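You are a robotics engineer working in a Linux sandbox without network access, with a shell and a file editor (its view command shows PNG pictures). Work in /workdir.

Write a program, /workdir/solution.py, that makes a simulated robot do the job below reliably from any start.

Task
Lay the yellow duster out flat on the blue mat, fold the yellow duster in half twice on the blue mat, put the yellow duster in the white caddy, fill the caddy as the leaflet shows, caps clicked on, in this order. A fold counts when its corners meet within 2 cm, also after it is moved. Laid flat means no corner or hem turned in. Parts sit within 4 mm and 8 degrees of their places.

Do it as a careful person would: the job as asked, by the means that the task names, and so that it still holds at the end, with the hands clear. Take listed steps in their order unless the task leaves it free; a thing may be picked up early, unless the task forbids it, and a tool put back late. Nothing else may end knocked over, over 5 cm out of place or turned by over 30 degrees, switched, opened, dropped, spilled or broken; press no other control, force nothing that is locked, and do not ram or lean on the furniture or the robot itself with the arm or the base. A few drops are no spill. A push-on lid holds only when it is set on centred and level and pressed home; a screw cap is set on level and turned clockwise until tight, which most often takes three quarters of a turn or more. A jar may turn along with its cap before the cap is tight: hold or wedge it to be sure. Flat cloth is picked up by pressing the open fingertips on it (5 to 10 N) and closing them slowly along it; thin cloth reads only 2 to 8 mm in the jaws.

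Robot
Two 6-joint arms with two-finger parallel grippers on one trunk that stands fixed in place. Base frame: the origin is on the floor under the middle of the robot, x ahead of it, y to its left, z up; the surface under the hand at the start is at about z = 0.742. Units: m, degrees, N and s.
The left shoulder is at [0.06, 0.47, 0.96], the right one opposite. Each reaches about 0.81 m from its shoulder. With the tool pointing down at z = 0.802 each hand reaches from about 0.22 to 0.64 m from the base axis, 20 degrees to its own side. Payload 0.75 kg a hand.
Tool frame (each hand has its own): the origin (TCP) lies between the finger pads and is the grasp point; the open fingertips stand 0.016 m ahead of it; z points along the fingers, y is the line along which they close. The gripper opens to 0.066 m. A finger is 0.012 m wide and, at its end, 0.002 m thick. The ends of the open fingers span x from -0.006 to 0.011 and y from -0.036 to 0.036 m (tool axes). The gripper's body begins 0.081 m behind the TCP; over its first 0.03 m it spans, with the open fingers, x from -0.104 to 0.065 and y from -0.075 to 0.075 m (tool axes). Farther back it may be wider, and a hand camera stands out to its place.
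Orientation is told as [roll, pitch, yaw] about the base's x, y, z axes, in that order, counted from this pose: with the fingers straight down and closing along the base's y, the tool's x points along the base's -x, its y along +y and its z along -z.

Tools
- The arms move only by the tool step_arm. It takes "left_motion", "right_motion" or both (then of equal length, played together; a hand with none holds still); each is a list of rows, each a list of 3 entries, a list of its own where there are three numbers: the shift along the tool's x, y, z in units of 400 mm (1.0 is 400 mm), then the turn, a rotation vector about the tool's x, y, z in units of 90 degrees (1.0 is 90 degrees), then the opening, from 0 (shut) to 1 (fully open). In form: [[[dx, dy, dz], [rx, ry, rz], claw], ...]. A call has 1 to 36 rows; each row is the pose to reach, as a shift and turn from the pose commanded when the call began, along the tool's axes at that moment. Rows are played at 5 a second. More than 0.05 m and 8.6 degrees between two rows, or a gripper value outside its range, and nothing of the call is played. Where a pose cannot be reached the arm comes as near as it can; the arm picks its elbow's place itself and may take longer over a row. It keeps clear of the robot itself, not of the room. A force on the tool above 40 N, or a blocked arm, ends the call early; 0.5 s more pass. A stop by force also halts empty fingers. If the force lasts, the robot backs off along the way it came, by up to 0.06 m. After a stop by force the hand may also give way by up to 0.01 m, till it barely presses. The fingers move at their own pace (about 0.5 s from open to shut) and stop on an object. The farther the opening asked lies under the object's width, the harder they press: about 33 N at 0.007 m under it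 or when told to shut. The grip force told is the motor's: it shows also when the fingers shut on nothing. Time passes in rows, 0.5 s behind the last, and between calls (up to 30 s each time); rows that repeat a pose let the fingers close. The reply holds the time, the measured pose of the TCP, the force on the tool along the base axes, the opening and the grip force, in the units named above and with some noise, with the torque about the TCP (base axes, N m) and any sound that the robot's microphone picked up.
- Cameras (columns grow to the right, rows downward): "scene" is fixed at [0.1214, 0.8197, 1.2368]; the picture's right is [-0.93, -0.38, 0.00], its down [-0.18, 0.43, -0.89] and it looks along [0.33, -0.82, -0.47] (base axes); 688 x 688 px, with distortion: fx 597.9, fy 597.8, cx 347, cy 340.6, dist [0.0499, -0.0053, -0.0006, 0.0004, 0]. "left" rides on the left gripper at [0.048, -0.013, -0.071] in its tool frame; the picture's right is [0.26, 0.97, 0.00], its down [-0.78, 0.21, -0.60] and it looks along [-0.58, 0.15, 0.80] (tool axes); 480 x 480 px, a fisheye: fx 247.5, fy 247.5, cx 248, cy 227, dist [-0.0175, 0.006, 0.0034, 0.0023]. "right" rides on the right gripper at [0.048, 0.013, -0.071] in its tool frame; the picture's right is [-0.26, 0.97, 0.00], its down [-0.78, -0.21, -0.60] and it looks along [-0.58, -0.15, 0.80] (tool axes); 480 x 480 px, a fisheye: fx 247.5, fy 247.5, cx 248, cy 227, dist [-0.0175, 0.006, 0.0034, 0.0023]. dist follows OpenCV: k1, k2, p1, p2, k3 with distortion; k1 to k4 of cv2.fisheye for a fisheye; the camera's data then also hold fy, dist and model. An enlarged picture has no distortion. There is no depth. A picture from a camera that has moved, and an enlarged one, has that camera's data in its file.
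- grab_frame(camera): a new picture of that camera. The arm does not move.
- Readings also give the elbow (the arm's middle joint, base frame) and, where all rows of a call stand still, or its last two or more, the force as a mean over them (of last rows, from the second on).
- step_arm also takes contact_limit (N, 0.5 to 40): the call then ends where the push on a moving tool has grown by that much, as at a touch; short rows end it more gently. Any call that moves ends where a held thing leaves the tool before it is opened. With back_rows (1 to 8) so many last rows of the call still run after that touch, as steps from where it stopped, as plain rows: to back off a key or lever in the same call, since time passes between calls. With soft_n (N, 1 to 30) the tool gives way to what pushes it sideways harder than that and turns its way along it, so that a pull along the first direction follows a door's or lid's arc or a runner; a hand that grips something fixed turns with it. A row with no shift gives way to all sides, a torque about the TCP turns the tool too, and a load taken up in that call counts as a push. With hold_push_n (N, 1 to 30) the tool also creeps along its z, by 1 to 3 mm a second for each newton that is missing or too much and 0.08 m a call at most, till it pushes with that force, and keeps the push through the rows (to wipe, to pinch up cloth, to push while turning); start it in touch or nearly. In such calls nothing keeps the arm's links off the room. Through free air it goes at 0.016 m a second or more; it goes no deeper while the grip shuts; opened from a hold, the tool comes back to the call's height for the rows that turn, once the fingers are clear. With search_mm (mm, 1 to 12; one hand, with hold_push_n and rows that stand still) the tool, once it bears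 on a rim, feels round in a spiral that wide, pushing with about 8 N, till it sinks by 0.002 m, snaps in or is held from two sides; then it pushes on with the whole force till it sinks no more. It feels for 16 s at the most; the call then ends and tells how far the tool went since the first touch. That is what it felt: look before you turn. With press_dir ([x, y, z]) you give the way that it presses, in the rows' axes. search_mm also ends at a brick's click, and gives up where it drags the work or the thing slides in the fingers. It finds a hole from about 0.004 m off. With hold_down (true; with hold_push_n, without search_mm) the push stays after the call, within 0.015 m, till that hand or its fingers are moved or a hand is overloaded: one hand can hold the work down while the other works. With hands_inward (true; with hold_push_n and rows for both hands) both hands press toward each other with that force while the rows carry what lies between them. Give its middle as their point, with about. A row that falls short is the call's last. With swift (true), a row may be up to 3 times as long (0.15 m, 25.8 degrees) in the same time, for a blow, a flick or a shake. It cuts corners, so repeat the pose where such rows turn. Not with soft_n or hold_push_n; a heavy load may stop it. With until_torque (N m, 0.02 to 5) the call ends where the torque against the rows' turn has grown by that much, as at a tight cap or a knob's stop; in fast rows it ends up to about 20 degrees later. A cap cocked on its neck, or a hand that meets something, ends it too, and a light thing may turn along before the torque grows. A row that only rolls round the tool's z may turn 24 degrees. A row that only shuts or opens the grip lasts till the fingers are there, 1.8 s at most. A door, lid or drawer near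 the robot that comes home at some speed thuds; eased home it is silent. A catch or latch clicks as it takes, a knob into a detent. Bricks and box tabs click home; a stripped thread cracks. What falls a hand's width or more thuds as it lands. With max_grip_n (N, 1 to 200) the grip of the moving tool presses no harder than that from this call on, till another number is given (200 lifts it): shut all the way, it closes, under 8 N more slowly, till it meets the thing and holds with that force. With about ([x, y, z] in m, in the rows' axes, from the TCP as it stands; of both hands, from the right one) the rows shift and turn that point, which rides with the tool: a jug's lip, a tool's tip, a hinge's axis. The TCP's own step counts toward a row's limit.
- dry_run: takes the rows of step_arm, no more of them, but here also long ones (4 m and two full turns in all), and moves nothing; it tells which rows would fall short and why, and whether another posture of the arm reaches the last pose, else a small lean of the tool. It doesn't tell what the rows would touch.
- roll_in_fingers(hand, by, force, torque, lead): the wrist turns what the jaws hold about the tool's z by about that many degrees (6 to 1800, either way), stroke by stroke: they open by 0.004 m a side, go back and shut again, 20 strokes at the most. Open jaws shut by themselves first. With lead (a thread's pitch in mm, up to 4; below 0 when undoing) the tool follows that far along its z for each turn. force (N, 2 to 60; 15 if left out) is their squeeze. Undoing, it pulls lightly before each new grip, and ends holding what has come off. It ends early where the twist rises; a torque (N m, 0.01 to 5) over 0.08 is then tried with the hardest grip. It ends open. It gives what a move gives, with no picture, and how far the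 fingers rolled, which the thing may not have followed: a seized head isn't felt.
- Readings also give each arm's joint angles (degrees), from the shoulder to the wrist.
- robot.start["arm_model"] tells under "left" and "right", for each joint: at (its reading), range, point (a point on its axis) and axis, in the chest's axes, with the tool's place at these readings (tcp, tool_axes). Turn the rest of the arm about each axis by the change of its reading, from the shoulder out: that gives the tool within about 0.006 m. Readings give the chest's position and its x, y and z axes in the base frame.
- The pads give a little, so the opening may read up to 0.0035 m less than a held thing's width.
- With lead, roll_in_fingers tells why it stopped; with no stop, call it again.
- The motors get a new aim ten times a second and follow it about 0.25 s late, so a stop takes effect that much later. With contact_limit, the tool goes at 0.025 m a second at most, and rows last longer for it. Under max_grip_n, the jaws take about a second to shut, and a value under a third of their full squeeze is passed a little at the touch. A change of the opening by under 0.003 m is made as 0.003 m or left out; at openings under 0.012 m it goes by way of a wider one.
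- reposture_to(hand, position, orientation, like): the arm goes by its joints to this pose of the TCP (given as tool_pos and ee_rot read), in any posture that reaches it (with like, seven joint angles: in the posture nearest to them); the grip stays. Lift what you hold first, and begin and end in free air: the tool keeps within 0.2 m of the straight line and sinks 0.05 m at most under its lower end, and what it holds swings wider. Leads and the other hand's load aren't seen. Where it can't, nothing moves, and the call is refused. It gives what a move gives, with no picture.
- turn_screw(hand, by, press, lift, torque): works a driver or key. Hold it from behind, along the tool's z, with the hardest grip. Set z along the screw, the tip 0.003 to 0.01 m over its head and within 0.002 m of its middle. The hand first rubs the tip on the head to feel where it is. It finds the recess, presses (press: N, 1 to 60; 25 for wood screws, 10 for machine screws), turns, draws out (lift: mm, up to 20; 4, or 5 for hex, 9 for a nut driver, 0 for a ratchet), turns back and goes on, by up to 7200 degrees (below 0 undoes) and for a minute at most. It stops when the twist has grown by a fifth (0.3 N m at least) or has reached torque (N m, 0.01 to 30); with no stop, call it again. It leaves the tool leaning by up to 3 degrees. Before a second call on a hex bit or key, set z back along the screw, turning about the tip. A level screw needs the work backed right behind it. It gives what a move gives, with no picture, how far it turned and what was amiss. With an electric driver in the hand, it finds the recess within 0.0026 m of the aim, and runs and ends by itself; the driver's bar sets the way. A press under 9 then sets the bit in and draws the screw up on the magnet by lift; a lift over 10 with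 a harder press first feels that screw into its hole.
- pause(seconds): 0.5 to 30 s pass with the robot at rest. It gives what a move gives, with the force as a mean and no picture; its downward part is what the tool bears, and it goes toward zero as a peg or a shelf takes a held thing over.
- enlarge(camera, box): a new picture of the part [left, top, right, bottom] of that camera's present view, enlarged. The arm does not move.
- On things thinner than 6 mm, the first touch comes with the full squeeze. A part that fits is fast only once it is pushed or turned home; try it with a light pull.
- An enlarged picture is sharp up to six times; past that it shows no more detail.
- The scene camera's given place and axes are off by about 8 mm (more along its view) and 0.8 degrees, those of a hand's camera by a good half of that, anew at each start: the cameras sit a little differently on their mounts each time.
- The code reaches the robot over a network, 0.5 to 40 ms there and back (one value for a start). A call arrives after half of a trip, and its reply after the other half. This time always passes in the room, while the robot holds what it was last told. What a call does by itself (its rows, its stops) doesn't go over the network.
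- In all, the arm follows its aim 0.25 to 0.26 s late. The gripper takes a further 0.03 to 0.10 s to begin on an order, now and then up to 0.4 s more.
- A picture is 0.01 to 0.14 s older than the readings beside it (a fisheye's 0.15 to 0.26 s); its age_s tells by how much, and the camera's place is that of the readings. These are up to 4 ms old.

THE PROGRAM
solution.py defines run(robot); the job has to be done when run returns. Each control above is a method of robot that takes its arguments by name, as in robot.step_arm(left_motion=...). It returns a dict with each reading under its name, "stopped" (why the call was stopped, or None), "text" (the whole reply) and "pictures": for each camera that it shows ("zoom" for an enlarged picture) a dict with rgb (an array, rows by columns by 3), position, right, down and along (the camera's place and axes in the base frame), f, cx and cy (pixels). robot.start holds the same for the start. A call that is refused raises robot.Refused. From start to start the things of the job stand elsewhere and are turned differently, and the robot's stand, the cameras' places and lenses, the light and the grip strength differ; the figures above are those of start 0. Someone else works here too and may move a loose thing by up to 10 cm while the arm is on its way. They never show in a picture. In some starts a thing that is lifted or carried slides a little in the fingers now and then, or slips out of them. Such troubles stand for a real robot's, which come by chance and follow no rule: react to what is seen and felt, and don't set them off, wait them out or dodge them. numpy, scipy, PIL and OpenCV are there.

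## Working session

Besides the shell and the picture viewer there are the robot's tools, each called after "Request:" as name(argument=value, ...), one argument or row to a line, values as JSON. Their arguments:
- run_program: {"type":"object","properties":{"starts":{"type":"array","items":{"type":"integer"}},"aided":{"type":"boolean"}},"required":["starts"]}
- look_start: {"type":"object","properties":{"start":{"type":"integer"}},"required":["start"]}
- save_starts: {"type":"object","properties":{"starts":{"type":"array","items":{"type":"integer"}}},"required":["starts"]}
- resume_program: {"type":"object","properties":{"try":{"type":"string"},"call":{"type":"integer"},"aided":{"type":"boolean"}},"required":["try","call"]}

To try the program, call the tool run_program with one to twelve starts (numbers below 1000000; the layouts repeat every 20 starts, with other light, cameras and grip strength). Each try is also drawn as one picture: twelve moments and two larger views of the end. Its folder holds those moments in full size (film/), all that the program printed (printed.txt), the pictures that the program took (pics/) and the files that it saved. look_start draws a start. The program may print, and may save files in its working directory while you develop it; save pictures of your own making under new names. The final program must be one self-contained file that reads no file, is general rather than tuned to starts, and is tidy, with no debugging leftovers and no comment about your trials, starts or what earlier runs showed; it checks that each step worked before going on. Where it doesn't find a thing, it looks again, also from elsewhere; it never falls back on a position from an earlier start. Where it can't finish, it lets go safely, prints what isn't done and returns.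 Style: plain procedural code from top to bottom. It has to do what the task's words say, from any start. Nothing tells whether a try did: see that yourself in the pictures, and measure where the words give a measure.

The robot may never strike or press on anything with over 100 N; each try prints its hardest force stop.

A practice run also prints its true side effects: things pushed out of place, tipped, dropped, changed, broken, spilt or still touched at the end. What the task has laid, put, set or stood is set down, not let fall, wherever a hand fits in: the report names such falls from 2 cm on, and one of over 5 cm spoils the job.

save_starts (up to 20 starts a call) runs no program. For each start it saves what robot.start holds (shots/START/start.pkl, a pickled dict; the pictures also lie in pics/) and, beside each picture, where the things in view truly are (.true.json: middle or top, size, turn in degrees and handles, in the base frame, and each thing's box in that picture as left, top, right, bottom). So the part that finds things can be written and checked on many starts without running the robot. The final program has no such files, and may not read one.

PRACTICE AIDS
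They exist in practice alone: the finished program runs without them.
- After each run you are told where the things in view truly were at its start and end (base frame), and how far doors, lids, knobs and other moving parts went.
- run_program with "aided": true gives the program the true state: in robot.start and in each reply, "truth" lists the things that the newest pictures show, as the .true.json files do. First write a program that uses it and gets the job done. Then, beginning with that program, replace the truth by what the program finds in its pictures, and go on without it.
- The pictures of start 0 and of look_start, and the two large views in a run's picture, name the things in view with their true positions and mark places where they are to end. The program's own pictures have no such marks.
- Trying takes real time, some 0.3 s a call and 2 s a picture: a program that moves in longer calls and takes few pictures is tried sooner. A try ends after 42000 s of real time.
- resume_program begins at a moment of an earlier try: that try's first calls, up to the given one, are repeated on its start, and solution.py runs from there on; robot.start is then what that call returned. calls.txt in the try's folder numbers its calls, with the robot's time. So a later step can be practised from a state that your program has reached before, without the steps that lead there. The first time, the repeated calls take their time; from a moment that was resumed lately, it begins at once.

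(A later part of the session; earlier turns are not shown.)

View /workdir/v/a.png

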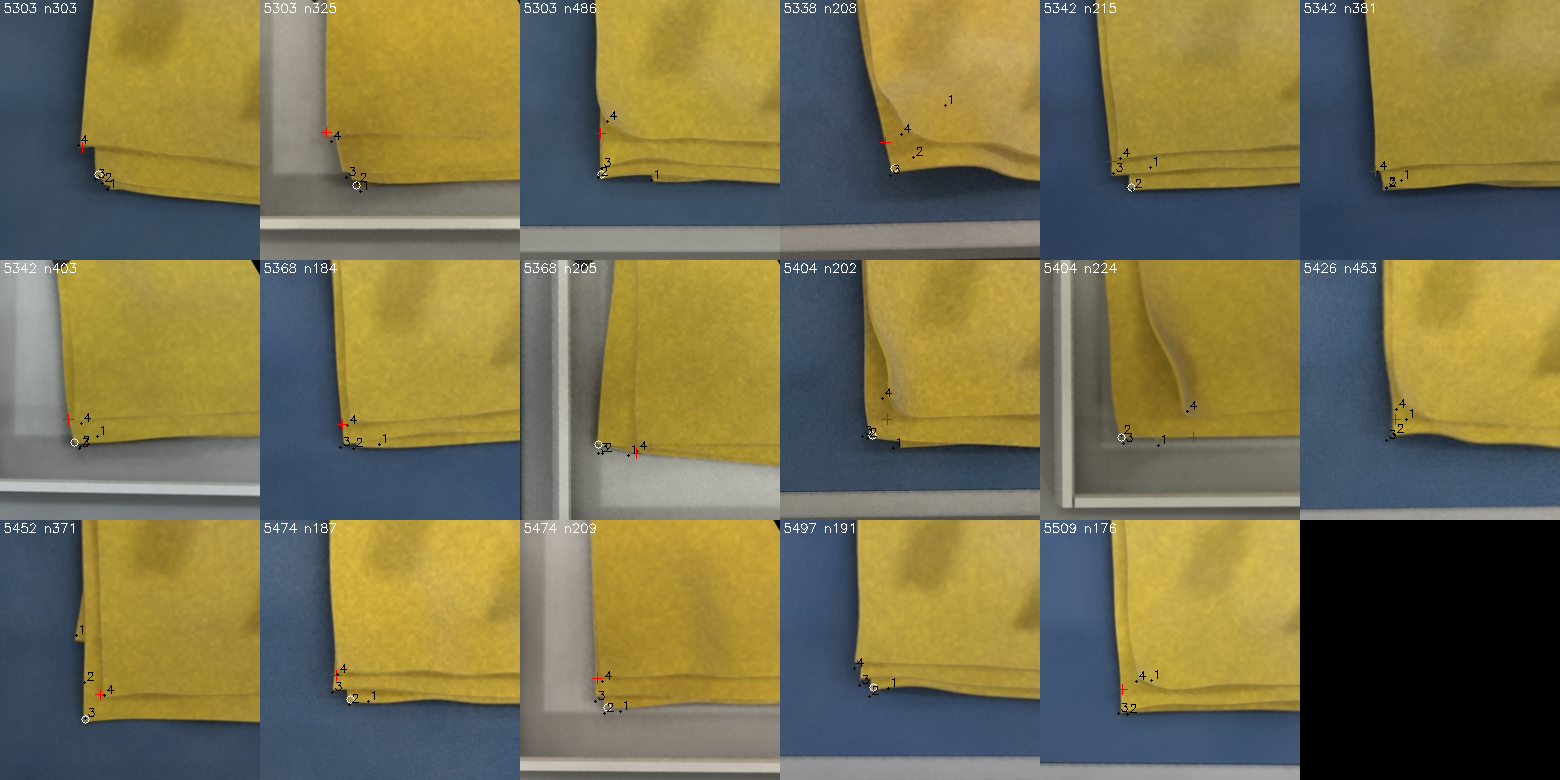

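```bash
cd /workdir; ls; wc -l src/*.py; cat src/j_fold.py
```

```text
build.py
dev
mont.py
peeks.py
pics
runs
shots
snaps.py
solution.py
src
start0
v
    30 src/a_head.py
   162 src/b_kin.py
   203 src/c_motion.py
   143 src/d_camera.py
   149 src/e_calib.py
   101 src/f_clear.py
   216 src/g_clothsee.py
   278 src/h_clothdo.py
   186 src/i_unfold.py
   331 src/j_fold.py
   278 src/k_partsee.py
   481 src/l_partdo.py
    33 src/m_main.py
  2591 total


# ---------------------------------------------------------------- folding the duster and putting it away

LAYING = ((0.06, 1.04), (0.36, 0.82), (0.6, 0.5), (0.82, 0.24), (1, 0))      # share of the way, and of the hanging length that is still aloft


def tipped(R, toward, by):
    """Tool axes swung so that the fingers point more toward a direction of the plan."""
    return rotvec(np.radians(by) * np.cross(at_height(toward, 0), UP)) @ R


def pointing(hand, xy, height, R, toward, wish):
    """A pose with the shut fingertips at xy, swung toward a direction as nearly by the wished angle, and sideways as little, as reach and room allow."""
    room, side = obstacles(), direction(angle_of(toward) + 90)
    swings = [(by, aside) for by in np.arange(-50, 51, 2.5) for aside in np.arange(-40, 41, 2.5)]
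    for by, aside in sorted(swings, key=lambda swing: (swing[0] - wish) ** 2 + 2 * swing[1] ** 2):
        goal = tips_at(xy, MAT_Z + height, tipped(tipped(R, side, aside), toward, by), 0.0)
        if reachable(hand, *goal[:2], 0.004):
            body = fine_balls(*goal[:2], 0.012)
            if gap(body, room) > 0.005 and (body[:, 2] - body[:, 3])[body[:, 3] > 0].min() > MAT_Z + 0.004:
                return goal
    dbg('unreached', hand, np.round(xy, 3), height)  #DBG
    return holding(hand, xy, height, yaw_of(R))


def far_hand():
    """The hand that takes the far side of the strip for the second fold."""
    return "right" if S["mat"][1] < 0.035 else "left"


def fold_over(start, end, heading, slack, length):
    """Lift the held line, so that the cloth falls in half, and lay it down along a way: gently at first, lest a hem turn under."""
    (left, _), (right, _) = grip_of("left"), grip_of("right")
    middle, back, half = (left + right) / 2, unit(start - end), (norm(left - right) - slack) / 2 * direction(heading)
    axes = {h: turn_z(wrap(heading - angle_of(left - right))) @ S["aim"][h][1] for h in HANDS}
    marks = [(middle, 0.1)] + [(xy, length + 0.022) for xy in (middle, (middle + start) / 2, start)]
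    marks += [(start + t * (end - start), max(0.02, share * length)) for t, share in LAYING]
    inner = min(HANDS, key=lambda h: SIDE[h] * half[0])
    for _ in range(4):
        ways = {h: [pointing(h, xy + SIDE[h] * half, height, axes[h], back, 5) for xy, height in marks] for h in HANDS}
        if way_gap(ways) > 0.012:
            break
        axes[inner] = tipped(axes[inner], -SIDE[inner] * half, 4)
    move({h: way[:4] for h, way in ways.items()}, step=0.03, hold=2)
    peek('left', 'hang', 0.14)  #DBG
    if not still_held():
        return False
    move({h: way[4:] for h, way in ways.items()}, step=0.025, hold=1)
    peek('left', 'down', 0.14)  #DBG
    let_go(HANDS)
    return True


def first_fold(cloth):
    """Lift the duster by the middles of its sides and lay it down away from the robot, the lower half a little longer."""
    near, far = by_nearness(cloth["corners"])
    middles = {h: far[h] + (near[h] - far[h]) * 9 / 16 for h in HANDS}
    across = unit(middles["left"] - middles["right"])
    middles = {h: edge_at(cloth, middles[h], -SIDE[h] * across) for h in HANDS}
    found = pair_poses({h: pinch_options(h, middles[h] - SIDE[h] * 0.013 * across, angle_of(across), 0.044, 20, -SIDE[h] * 90) for h in HANDS})
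    snap(cloth, found and found[1], 'flat')  #DBG
    if not found or not pinch(found[1]):
        return False
    end = np.array([max(S["mat"][0] - MAT_HALF[0] + 0.025, 0.305) + 0.155, S["mat"][1] + np.clip(SIDE[far_hand()] * 0.06 - S["mat"][1], -0.03, 0.04)])
    return fold_over(end - [0.22, 0], end, 90, 0.002, 0.157)


def loose_corner(cloth, side):
    """The near corner, on a side, of the rectangle round the folded duster, and the two outward directions there."""
    near, far = by_nearness(cloth["box"])
    return near[side], np.array([unit(near[side] - far[side]), unit(near[side] - near[OTHER[side]])])


def extent(cloth):
    """The depth and the width of the rectangle round the duster."""
    near, far = by_nearness(cloth["box"])
    return norm(far["left"] - near["left"]), norm(near["left"] - near["right"])


def read_corner(hand, corner, sides, layers):
    """Look at the loose corners from close by. Returns that of the uppermost layer or None, and those that stand out under it."""
    for near in (corner, corner - 0.025 * sides[0]):
        view = look(hand, box_round(near - 0.016 * sides.sum(0), 0.055))
        at = at_height(near, ground_at(near - 0.03 * sides.sum(0)) + layers * LAYER + 0.002)
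        top = top_corner(view, at, sides)
        DEV['log'][-1]['view'].update(tag='ply%d' % layers, at=at, sides=sides, top=top, lower=[])  #DBG
        if top is not None:
            lower = [point for point in outer_corners(view, at - layers * LAYER / 2 * UP, sides) if norm(point - top) > 0.007]
            DEV['log'][-1]['view'].update(lower=lower)  #DBG
            dbg('read', hand[0], (top * 1000).round().tolist(), [((p - top) * 1000).round().tolist() for p in lower])  #DBG
            return top, sorted(lower, key=lambda point: -point @ sides[0])
    return None, []


def go_over_corners(corners):
    """Take hands over loose corners, from where they see them and can stroke them. Returns their poses, or None."""
    inward = {hand: -unit(sides.sum(0)) for hand, (_, sides) in corners.items()}
    found = pair_poses({h: corner_options(h, corners[h][0], inward[h], 0.026, STROKING, 3, angle_of(inward[h]), [0.03 * inward[h]]) for h in corners})
    hovers = found and {hand: raised((*goal[:2], JAW), 0.06) for hand, goal in found[1].items()}
    if hovers:
        travel({hand: hovers.get(hand, rest_pose(hand)) for hand in HANDS}, hold=1)
    return hovers


def stroke_from(hovers, spots, slides, layers):
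    """Go down from where the hands hover, stroke the duster from spots on by so much, and go back."""
    goals = {}
    for hand, spot in spots.items():
        p, R, _ = hovers[hand]
        goals[hand] = tips_at(spot, (p + R @ TIP)[2] - 0.06 + layers * LAYER, R, STROKING)
    move({hand: [raised(goal, 0.04), raised(goal, 0.012)] for hand, goal in goals.items()}, step=0.025)
    stroke(goals, slides)
    move({hand: [goal, hovers[hand]] for hand, goal in lifted_off(goals, 0.03).items()}, step=0.025, hold=1)


def even_out(cloth):
    """Stroke the corners of the strip's upper layer onto those of the lower one. Returns the middle between them, or None."""
    corners = {hand: loose_corner(cloth, hand) for hand in HANDS}
    hovers, below, open_hands = go_over_corners(corners), {}, list(HANDS)
    for attempt in range(6 if hovers else 0):
        spots, slides = {}, {}
        for hand in list(open_hands):
            corner, sides = corners[hand]
            top, lower = read_corner(hand, corner, sides, 2)
            if attempt == 0 and lower:
                below[hand] = lower[0]
            if top is not None and hand in below:
                slide = below[hand] + [0, -0.005] - top
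                if norm(slide) < 0.0045 + 0.0007 * attempt:
                    open_hands.remove(hand)
                else:
                    spots[hand], slides[hand] = top - (0.016, 0.016, 0.026)[attempt % 3] * sides.sum(0), at_most(slide, 0.04)
        tcloth('even%d' % attempt)  #DBG
        if not open_hands:
            return (below["left"] + below["right"]) / 2
        if len(below) < 2 or attempt == 5:
            break
        if spots:
            stroke_from(hovers, spots, slides, 2)
    return None


def hem_at(view, near, inward):
    """Where the duster begins, on the line through a point, and how far its lower layer lies bare there."""
    line = near + np.arange(-0.03, 0.03, 0.0005)[:, None] * inward
    seen = sample(cloth_mask(view).astype(np.float32), project(view, np.c_[line, np.full(len(line), MAT_Z + 0.001)])[None])[0]
    hem = line[np.argmax(seen > 0.5)]
    edges = edges_at(view, at_height(hem + 0.005 * inward, MAT_Z + 0.004), -inward)
    DEV['log'][-1]['view'].update(tag='hem', at=at_height(hem, MAT_Z), sides=np.array([-inward, direction(angle_of(inward) + 90)]), top=edges[0][0] if edges else None, lower=[hem])  #DBG
    return hem, max(0.0, (edges[0][0] - hem) @ inward) if edges else 0.0


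def second_fold(cloth, hem):
    """Lift the strip by its middle and lay it down toward the caddy.

    At the open side a margin of the lower hem is laid bare: the fingertips pinch that, and the pads take the upper hem with it."""
    far, outer, inner = by_nearness(cloth["corners"])[1], far_hand(), OTHER[far_hand()]
    inward = -loose_corner(cloth, "left")[1][0]
    hem, crease = edge_at(cloth, hem, inward), edge_at(cloth, (far["left"] + far["right"]) / 2 + [0, 0.0035], -inward)

    def poses(inset):
        leaning = [option for option in pinch_options(inner, hem + inset * inward, angle_of(inward), 0.044, 20, angle_of(inward))
                   if -option[1][1][2, 2] < np.cos(np.radians(26))]
        found = pair_poses({inner: leaning, outer: pinch_options(outer, crease - 0.003 * inward, angle_of(inward), 0.044, 20, angle_of(inward))})
        return found and found[1]

    goals, inset = poses(0.01), 0.01
    snap(cloth, goals, 'strip')  #DBG
    if not goals:
        return False
    travel({inner: raised(goals[inner], 0.05), outer: raised(slid(goals[outer], [0.01, SIDE[outer] * 0.17]), 0.13)}, hold=1)
    for attempt in range(4):
        hem, bare = hem_at(look(inner, box_round(hem + 0.01 * inward, 0.045)), hem, inward)
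        dbg('hem', hem.round(4), crease.round(4), 'bare', round(bare * 1000))  #DBG
        inset = max(0.009, bare + V['n_in'])
        goals = poses(inset) or goals
        lack = 0.0075 - bare
        if abs(lack) < 0.0021 or attempt == 3:
            break
        pushing = {inner: raised(slid(goals[inner], (bare + 0.017 - inset) * inward), 2 * LAYER)}
        approach(pushing)
        stroke(pushing, {inner: (lack + 0.0025 * np.sign(lack)) * inward})
        move({inner: [lifted_off(pushing, 0.02)[inner], raised(goals[inner], 0.05)]}, step=0.025, hold=1)
    move({outer: [raised(slid(goals[outer], [0.01, SIDE[outer] * 0.06]), 0.06), raised(goals[outer], 0.05)]})
    if not pinch(goals, force=7):
        return False
    peek(inner, 'lifted', 0.059)  #DBG
    x = (grip_of("left")[0] + grip_of("right")[0])[0] / 2
    end = np.array([x, max(S["mat"][1] - MAT_HALF[1] + 0.035, -0.1) if outer == "right" else 0.0])
    reach = np.sqrt(0.72 ** 2 - (grip_of("right")[0][0] - S["shoulder"]["right"][0]) ** 2) + S["shoulder"]["right"][1]
    return fold_over(np.array([x, min(end[1] + 0.23, reach)]), end, 90 + SIDE[inner] * 90, -0.003, 0.137)


def square_up(cloth):
    """Stroke the uppermost of the four corners toward the others if it lies too far from them. Tells whether they then meet."""
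    corner, sides = loose_corner(cloth, "left")
    hovers = go_over_corners({"left": (corner, sides)})
    for attempt in range(4 if hovers else 0):
        top, lower = read_corner("left", corner, sides, 4)
        tcloth('sq%d' % attempt)  #DBG
        if top is None:
            return False
        slide = max([point - top for point in lower] + [np.zeros(2)], key=norm)
        if norm(slide) < (0.011 if attempt else 0.0165):
            return True
        stroke_from(hovers, {"left": top - 0.016 * sides.sum(0)}, {"left": at_most(slide - 0.003 * unit(slide), 0.04)}, 4)
    return False


def sweep_axes(hand, points, inward):
    """The most upright tool axes, closing along inward, that reach all the points; or None."""
    for skew in (0, 7.5, 15, 22.5):
        heading = bearing(hand, points[0]) + wrap(angle_of(inward) + 90 - bearing(hand, points[0]), 180)
        heading += skew * np.sign(wrap(bearing(hand, points[0]) - heading))
        tilt = least_tilt(hand, points, heading, 45, 0.006, 7.5) or least_tilt(hand, points, heading, 45, 0.006)
        if tilt is not None:
            return facing(heading, tilt)
    return None


def sweep_up(hand, edge, inward, R, depth):
    """Pin all four layers with one fingertip, and with the other sweep their edge up against it. Tells whether they are held."""
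    pin, thick = edge + depth * inward, 4 * LAYER
    along = R[:2, 1] * np.sign(R[:2, 1] @ inward)

    def bearing_pose(opening):
        roll = np.degrees(np.arcsin(thick / max(opening, 3.5 * thick)))
        height = ground_at(edge) + 0.0055 * np.sqrt(1 - R[2, 2] ** 2) - 0.001 + min(thick, opening / 3.5) / 2
        return tips_at(pin - along * max(opening, 0.006) / 2, height, tipped(R, along, roll), opening)

    first = bearing_pose(depth + 0.008)
    approach({hand: first})
    if not press_down({hand: first}, 8):
        return False
    follow({hand: [pressed(hand, bearing_pose(opening), 8) for opening in np.linspace(first[2], 0.006, 7)[1:]]}, max_grip_n=CLOTH_GRIP)
    set_jaws({hand: 0.0}, hold=1, max_grip_n=CLOTH_GRIP)
    move({hand: tips_at(pin + 0.004 * inward, MAT_Z + 0.03, R, 0.0)}, step=0.015, hold=1)
    peek(hand, 'swept')  #DBG
    return has_cloth(hand)


def put_away(cloth, depth):
    """Take the folded duster up by its right side and draw it over the caddy's wall into the tray."""
    near, far = by_nearness(cloth["box"])
    centre, inward = cloth["box"].mean(0), unit(near["left"] - near["right"])
    edge = edge_at(cloth, centre, inward)
    pin, R = edge + depth * inward, sweep_axes("right", [at_height(edge + 0.01 * inward, MAT_Z + z) for z in (0.01, 0.05)], inward)
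    snap(cloth, [edge], 'packet')  #DBG
    if R is None or not sweep_up("right", edge, inward, R, depth):
        let_go(["right"])
        return False
    back = direction(S["caddy"][2] + 90)
    R, last = turn_z(wrap(angle_of(back) - angle_of(inward))) @ R, S["caddy"][:2] + ((pin - centre) @ inward - 0.004) * back
    marks = [(pin - 0.04 * inward, 0.05), (last + 0.17 * back, 0.07), (last + 0.07 * back, 0.07), (last + 0.012 * back, 0.045), (last, 0.02)]
    way = [pointing("right", xy, height, R, back, 0) for xy, height in marks if (pin - xy) @ back > 0.03]
    move({"right": way}, step=0.02)
    peek('right', 'in', 0.14)  #DBG
    held = has_cloth("right")
    let_go(["right"], 0.03)
    return held


def packet_meets(cloth):
    """Look at the loose corners in the tray from outside them. Tells whether they still meet."""
    corner, sides = loose_corner(cloth, "left")
    for heading in (-45, -30, -15, 0):
        goal = tips_at(corner - 0.012 * sides.sum(0), FLOOR_Z + 0.085, facing(heading), JAW)
        if reachable("right", *goal[:2]):
            break
    travel({"right": goal, "left": rest_pose("left")}, hold=1)
    top, lower = read_corner("right", corner, sides, 4)
    return top is not None and all(norm(point - top) < 0.017 for point in lower)


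def measures(cloth, least, most):
    """Tells whether the duster's depth and width lie between two pairs of values. A layer that is off, seen or not, changes them."""
    dbg('SIZE', [round(x * 1000) for x in extent(cloth)], round(cloth['share'], 3))  #DBG
    return np.all(np.less(least, extent(cloth)) & np.less(extent(cloth), most))


def fold_twice(cloth):
    """Fold the flat duster in half, and in half again. Returns what is then seen of it, and whether its corners meet."""
    mark('FLAT', cloth)  #DBG
    folded, cloth = first_fold(cloth), find_cloth(work_centre())
    mark('FOLD1', cloth)  #DBG
    if not folded or not measures(cloth, (0.169, 0.3), (0.205, 0.34)):
        return cloth, False
    hem, cloth = even_out(cloth), find_cloth(work_centre())
    mark('ALIGNED', cloth)  #DBG
    for _ in range(2):
        if hem is None or not measures(cloth, (0.156, 0.3), (0.169, 0.335)):
            return cloth, False
        folded, cloth = second_fold(cloth, hem), find_cloth(work_centre())
        mark('FOLD2', cloth)  #DBG
        if folded:
            break
    if not folded or not measures(cloth, (0.154, 0.154), (0.1715, 0.172)):
        return cloth, False
    square, cloth = square_up(cloth), find_cloth(cloth["centre"])
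    mark('EVEN2', cloth)  #DBG
    return cloth, square and measures(cloth, (0.154, 0.154), (0.169, 0.171))


def into_tray(cloth):
    """Put the folded duster in the caddy. Returns what is then seen of it, and whether it lies in the tray with its corners together."""
    find_caddy()
    for depth in (0.022, 0.027, 0.032):
        carried = put_away(cloth, depth)
        cloth = find_cloth(S["caddy"][:2] if carried else cloth["centre"], 0.2)
        mark('TRAY' if carried else 'NOPUT', cloth)  #DBG
        if not measures(cloth, (0.154, 0.154), (0.1705, 0.172)):
            break
        reach = np.abs((cloth["outline"] - S["caddy"][:2]) @ turn_z(S["caddy"][2])[:2, :2]).max()
        dbg('reach', round(reach * 1000))  #DBG
        if reach < TRAY_HALF + 0.004:
            return cloth, packet_meets(cloth)
        if not on_mat(cloth["corners"]):
            break
    return cloth, False


def stow_duster(cloth):
    """Lay the duster out, fold it and put it in the caddy. Where a check fails, open it out again and begin anew."""
    toward, done = unit([1, -0.35]), False
    while not done:
        cloth, done = fold_twice(lay_flat(cloth, toward))
        if done:
            cloth, done = into_tray(cloth)
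        toward = direction(135 if cloth["share"] < 0.4 else 180)
        dbg('VERDICT', done)  #DBG
```

```bash
cd /workdir; cat src/m_main.py; cat dev/e17.py; cat dev/devtools.py; cat build.py
```

```text
# ---------------------------------------------------------------- the job


def withdraw():
    """Set down what a hand may still hold, and take both hands clear."""
    for hand in HANDS:
        if S["aim"][hand][2] == 0 and width(hand) > 0.0008:
            move({hand: (at_height(pose(hand)[0], MAT_Z + 0.015),)}, step=0.01, contact_limit=10)
            let_go([hand], JAW)
    travel({hand: rest_pose(hand) for hand in HANDS})


def run(robot):
    begin(robot)
    try:
        views = calibrate()
        heap = describe_cloth(views) or find_cloth(S["mat"][:2])
        find_caddy()
        search_parts(list(SHAPES))
        clear_mat(views, heap["centre"])
        stow_duster(find_cloth(heap["centre"]))
        S["duster stowed"] = True
        checkpoint('duster')  #DBG
        find_caddy()
        fill_caddy()
        print("The folded duster and the kit are in the caddy.")
    except (GiveUp, robot.Refused) as trouble:
        left = ["duster"] * ("duster stowed" not in S) + [name for name in SHAPES if name not in S["stowed"]]
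        print("Stopped: %s. Not in place: %s." % (trouble, ", ".join(left)))
    withdraw()
    mark('END')  #DBG
job = run
def round_variant(r): return dict(n_in=[0.0005, 0.0035][(start_no() // 20 + r) % 2])
def body(robot):
    global PATIENCE
    PATIENCE = 760
    job(robot)

# ================= development only =================
import os, pickle, time, json, traceback
np.set_printoptions(precision=4, suppress=True, linewidth=170)
DEV = dict(log=[], t0=time.time(), n=0)
def dbg(*a):
    with open('dbg.txt', 'a') as f:
        print('[%d %.0fs]' % (DEV['n'], S['reply']['t'] if 'reply' in S else 0), *a, file=f)
def start_no():
    return int(os.getcwd().split('start')[-1].split('_')[0])
class Spy:
    def __init__(s, robot): s.r = robot; s.start = robot.start; s.Refused = robot.Refused
    def __getattr__(s, name):
        def call(**kw):
            r = getattr(s.r, name)(**kw)
            DEV['n'] += 1
            if r.get('truth'): DEV['truth'] = {**DEV.get('truth', {}), **{t['name'] + ('2' if t['name'] == 'white caddy' and 'centre' in t else ''): t for t in r['truth']}}
            e = {k: v for k, v in r.items() if k not in ('pictures',)}
            e.update(n=DEV['n'], wall=time.time() - DEV['t0'], call=name, kw=kw, aim=dict(S.get('aim', {})), command=dict(S.get('command', {})))
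            DEV['log'].append(e)
            if r.get('stopped'): dbg('STOP', r['stopped'])
            for k in r:
                if 'sound' in k or 'heard' in k: dbg('SOUND', k, r[k])
            return r
        return call
def truth(name): return DEV['truth'][name]
_look = look
def look(camera, around=None):
    v = _look(camera, around)
    v['n'] = DEV['n']
    DEV['log'][-1]['view'] = {k: x for k, x in v.items() if k != 'rgb'}
    DEV['log'][-1]['view']['_live'] = v if 'mat' not in S else None
    return v
def state(): return {k: v for k, v in S.items() if k not in ('robot', 'tables')}
def checkpoint(name):
    pickle.dump((DEV['n'], state()), open('ck_%s.pkl' % name, 'wb')); dbg('CHECKPOINT', name, DEV['n'])
def restore(robot, path):
    n, st = pickle.load(open(path, 'rb')); S.clear(); S.update(st); S['robot'] = robot; DEV['n'] = n; S.setdefault('adrift', set()); S['tables'] = {}
def dev_run(robot, body):
    spy = Spy(robot)
    DEV['truth'] = {t['name'] + ('2' if t['name'] == 'white caddy' and 'centre' in t else ''): t for t in robot.start.get('truth') or []}
    try: body(spy)
    except Exception:
        dbg(traceback.format_exc()); print(traceback.format_exc().strip().split("\n")[-1])
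    finally:
        for e in DEV['log']:
            if 'view' in e:
                live = e['view'].pop('_live')
                if live is not None: e['view'].update(p=live['p'], R=live['R'])
        dbg('wall', round(time.time() - DEV['t0']))
        pickle.dump((DEV['log'], state()), open('log.pkl', 'wb'))
def to_mine(p):
    t = truth('blue mat')['top']; p = np.array(p, float)
    return (p - [t[0], t[1], 0]) @ turn_z(S['mat'][2]).T + [S['mat'][0], S['mat'][1], 0]
def true_corners(): return to_mine(truth('yellow duster')['own_corners'])
def tcloth(tag=''):
    if 'yellow duster' in DEV.get('truth', {}): dbg('T', tag, *tgaps(), ((true_corners() - [0, 0, MAT_Z]) * 1000).round().astype(int).tolist())
def load_run(name):
    import glob
    d = glob.glob('/workdir/runs/' + name)[0]
    log, st = pickle.load(open(d + '/log.pkl', 'rb')); S.clear(); S.update(st); S.setdefault('adrift', set()); S['tables'] = {}
    files = [f for f in sorted(glob.glob(d + '/pics/*.png'), key=lambda f: int(os.path.basename(f).split('_')[0])) if not os.path.basename(f).startswith('000')]
    es = [e for e in log if 'view' in e]
    files = files[len(files) - len(es):] if len(files) > len(es) else files
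    for e, f in zip(es, files): e['view']['file'] = f; e['view']['truth'] = e.get('truth')
    return log, [e['view'] for e in es]
def img(v):
    if 'rgb' not in v: v['rgb'] = cv2.imread(v['file'])[..., ::-1].copy()
    return v
def grid(ims, cols, out='/workdir/v/a.png'):
    h = max(i.shape[0] for i in ims); w = max(i.shape[1] for i in ims)
    ims = [np.pad(i, ((0, h - i.shape[0]), (0, w - i.shape[1]), (0, 0))) for i in ims]
    while len(ims) % cols: ims.append(ims[0] * 0)
    cv2.imwrite(out, np.vstack([np.hstack(ims[i:i + cols]) for i in range(0, len(ims), cols)])[..., ::-1])
def true_parts():
    for n, t in [('bottle', 'screen mist bottle'), ('tube', 'swab tube'), ('brush', 'lens brush'), ('blower', 'air blower'), ('bottle cap', 'bottle cap'), ('tube cap', 'tube cap')]:
        if t in DEV['truth']: S['parts'][n] = (at_height(to_mine(truth(t)['centre']), 0.74), UP)
    m = truth('blue mat')['top']; S['caddy'] = np.r_[to_mine([m[0] - .047, m[1] - .335, 0])[:2], S['mat'][2]]
def plan_image(cloth, marks=(), half=0.25, n=330, centre=None):
    c = cloth['centre'] if centre is None else centre
    xs = c[0] + np.linspace(half, -half, n); ys = c[1] + np.linspace(half, -half, n)
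    P = np.stack([*np.meshgrid(xs, ys, indexing='ij'), np.full((n, n), MAT_Z)], -1)
    ims = [sample(v['rgb'], project(v, P)) for v in cloth['views'][:2]]
    im = np.ascontiguousarray(np.where((ims[0].max(2) < 0.6 * ims[-1].max(2))[..., None], ims[-1], ims[0]))
    px = lambda p: (int(round((c[1] + half - p[1]) / (2 * half) * (n - 1))), int(round((c[0] + half - p[0]) / (2 * half) * (n - 1))))
    for p in cloth['outline'][::3]: cv2.circle(im, px(p), 0, (255, 0, 0), -1)
    for i, t in enumerate(cloth['tips']): cv2.putText(im, str(i), px(t['at'] - 0.015 * t['inward'] + [-.005, .005]), 0, 0.4, (255, 255, 255), 1)
    for p in cloth.get('true', []): cv2.circle(im, px(p), 4, (255, 0, 255) if p[2] > 0.752 else (0, 0, 0), 1)
    for p in marks: cv2.drawMarker(im, px(p), (0, 255, 0), cv2.MARKER_CROSS, 9, 2)
    return im
def tgaps():
    if 'yellow duster' not in DEV.get('truth', {}): return ''
    C = true_corners(); return truth('yellow duster')['lies_open'], np.round([norm(C[i] - C[j]) * 1000 for i, j in ((0, 1), (1, 2), (2, 3), (3, 0), (0, 2), (1, 3))]).astype(int).tolist()
def snap(cloth, marks=(), tag=''):
    marks = [g[0] + g[1] @ TIP for g in marks.values()] if isinstance(marks, dict) else marks or ()
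    if 'yellow duster' in DEV.get('truth', {}) and DEV['log'][-1].get('truth') is not None:
        cloth['true'] = true_corners(); cloth['open'] = truth('yellow duster')['lies_open']
    im = plan_image(cloth, marks)
    cv2.putText(im, '%d n%d %s open %s' % (start_no(), DEV['n'], tag, cloth.get('open')), (3, 12), 0, 0.42, (255, 255, 255), 1)
    cv2.imwrite('snap_%04d.png' % DEV['n'], im[..., ::-1])
    pickle.dump({**{k: x for k, x in cloth.items() if k not in ('views', 'cells')}, 'tag': tag, 'marks': marks,
                 'views': [v['n'] for v in cloth['views']]}, open('cloth_%04d.pkl' % DEV['n'], 'wb'))

TN = {'bottle': 'screen mist bottle', 'tube': 'swab tube', 'brush': 'lens brush', 'blower': 'air blower', 'bottle cap': 'bottle cap', 'tube cap': 'tube cap'}
def off_truth(name, place):
    t = DEV.get('truth', {}).get(TN[name])
    if not t or 'blue mat' not in DEV['truth']: return ''
    return 'err %s tilt %.1f/%s' % (((middle_of(name, place) - to_mine(t['centre'])) * 1000).round(1).tolist(), np.degrees(np.arccos(min(1, place[1][2]))), t.get('tilt'))
def load_truth(log):
    DEV['truth'] = {}
    for l in log:
        for t in l.get('truth') or []: DEV['truth'].setdefault(t['name'] + ('2' if t['name'] == 'white caddy' and 'centre' in t else ''), t)
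def true_off(name):
    T = DEV.get('truth', {}); t = T.get(TN[name])
    if not t: return ''
    if name in CAP_ON:
        b = CAP_ON[name][0]; ref = np.array(T[TN[b]]['centre']) + [0, 0, CAP_ON[name][1] - PARTS[b][1] / 2 + PARTS[name][1] / 2]
    else:
        if 'white caddy' not in T: return ''
        ref = np.array(T['white caddy']['top']) + [WELL_ROW, WELLS[name][0], PARTS[name][1] / 2]
    return ((np.array(t['centre']) - ref) * 1000).round(1).tolist(), t.get('tilt')
def peek(hand, tag, half=0.04, scene=True):
    dbg('P', tag, 'w', width(hand), 'f', S['reply'][hand + '_grip_force'], 'F', S['reply'][hand + '_force'], 'miss', (miss(hand) * 1000).round(1).tolist()); tcloth(tag)
    if V.get('peek'):
        p, R = pose(hand); tip = p + R @ TIP
        box = np.array([tip + half * np.array([a, b, c]) for a in (-1, 1) for b in (-1, 1) for c in (-0.5, 0.5)])
        cam = hand if half < 0.06 else 'scene'
        im = cv2.resize(look(cam, box)['rgb'], (400, 400), interpolation=cv2.INTER_AREA)
        cv2.putText(im, '%d %s' % (DEV['n'], tag), (3, 16), 0, 0.55, (255, 255, 255), 1); cv2.imwrite('peek_%04d.png' % DEV['n'], im[..., ::-1])
def variant():
    f='/workdir/dev/queue.txt'; lines=open(f).read().strip().split('\n')
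    open(f,'w').write('\n'.join(lines[1:] or lines)); dbg('VARIANT',lines[0]); return eval(lines[0])
def saved_cloth(path): return pickle.load(open('/workdir/runs/'+path,'rb'))
def mark(tag, cloth=None):
    if 'yellow duster' in DEV.get('truth', {}):
        if tag == 'FLAT':
            C = true_corners(); o = np.argsort(C[:, 0])
            T = sorted(o[:2], key=lambda i: -C[i, 1]); B = sorted(o[2:], key=lambda i: -C[i, 1])
            DEV['round'] = DEV.get('round', -1) + 1
            V.update(round_variant(DEV['round']))
            dbg('ROUND', DEV['round'], round_variant(DEV['round'])); dbg('ORDER', [int(i) for i in (T[1], B[1], B[0], T[0])])
        tcloth(tag)
    if cloth is not None:
        checkpoint('%s%d' % (tag, DEV.get('round', 0)))
        if tag != 'FLAT': snap(cloth, (), tag)
def round_variant(r): return {}
import sys, glob
# build.py [experiment.py]: concatenates src/*.py (+ devtools + experiment) into solution.py
code=''.join(open(f).read() for f in sorted(glob.glob('/workdir/src/*.py')))
lib=code+open('/workdir/dev/devtools.py').read()
open('/workdir/dev/sol.py','w').write(lib)
if len(sys.argv)>1: code=lib+'\n'+open(sys.argv[1]).read()+'\ndef run(robot):\n    dev_run(robot, body)\n'
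else:
    import re
    code=re.sub(r'(?m)^.*#DBG\n','',code).rstrip()+'\n'
compile(code,'solution.py','exec')
open('/workdir/solution.py','w').write(code)
```

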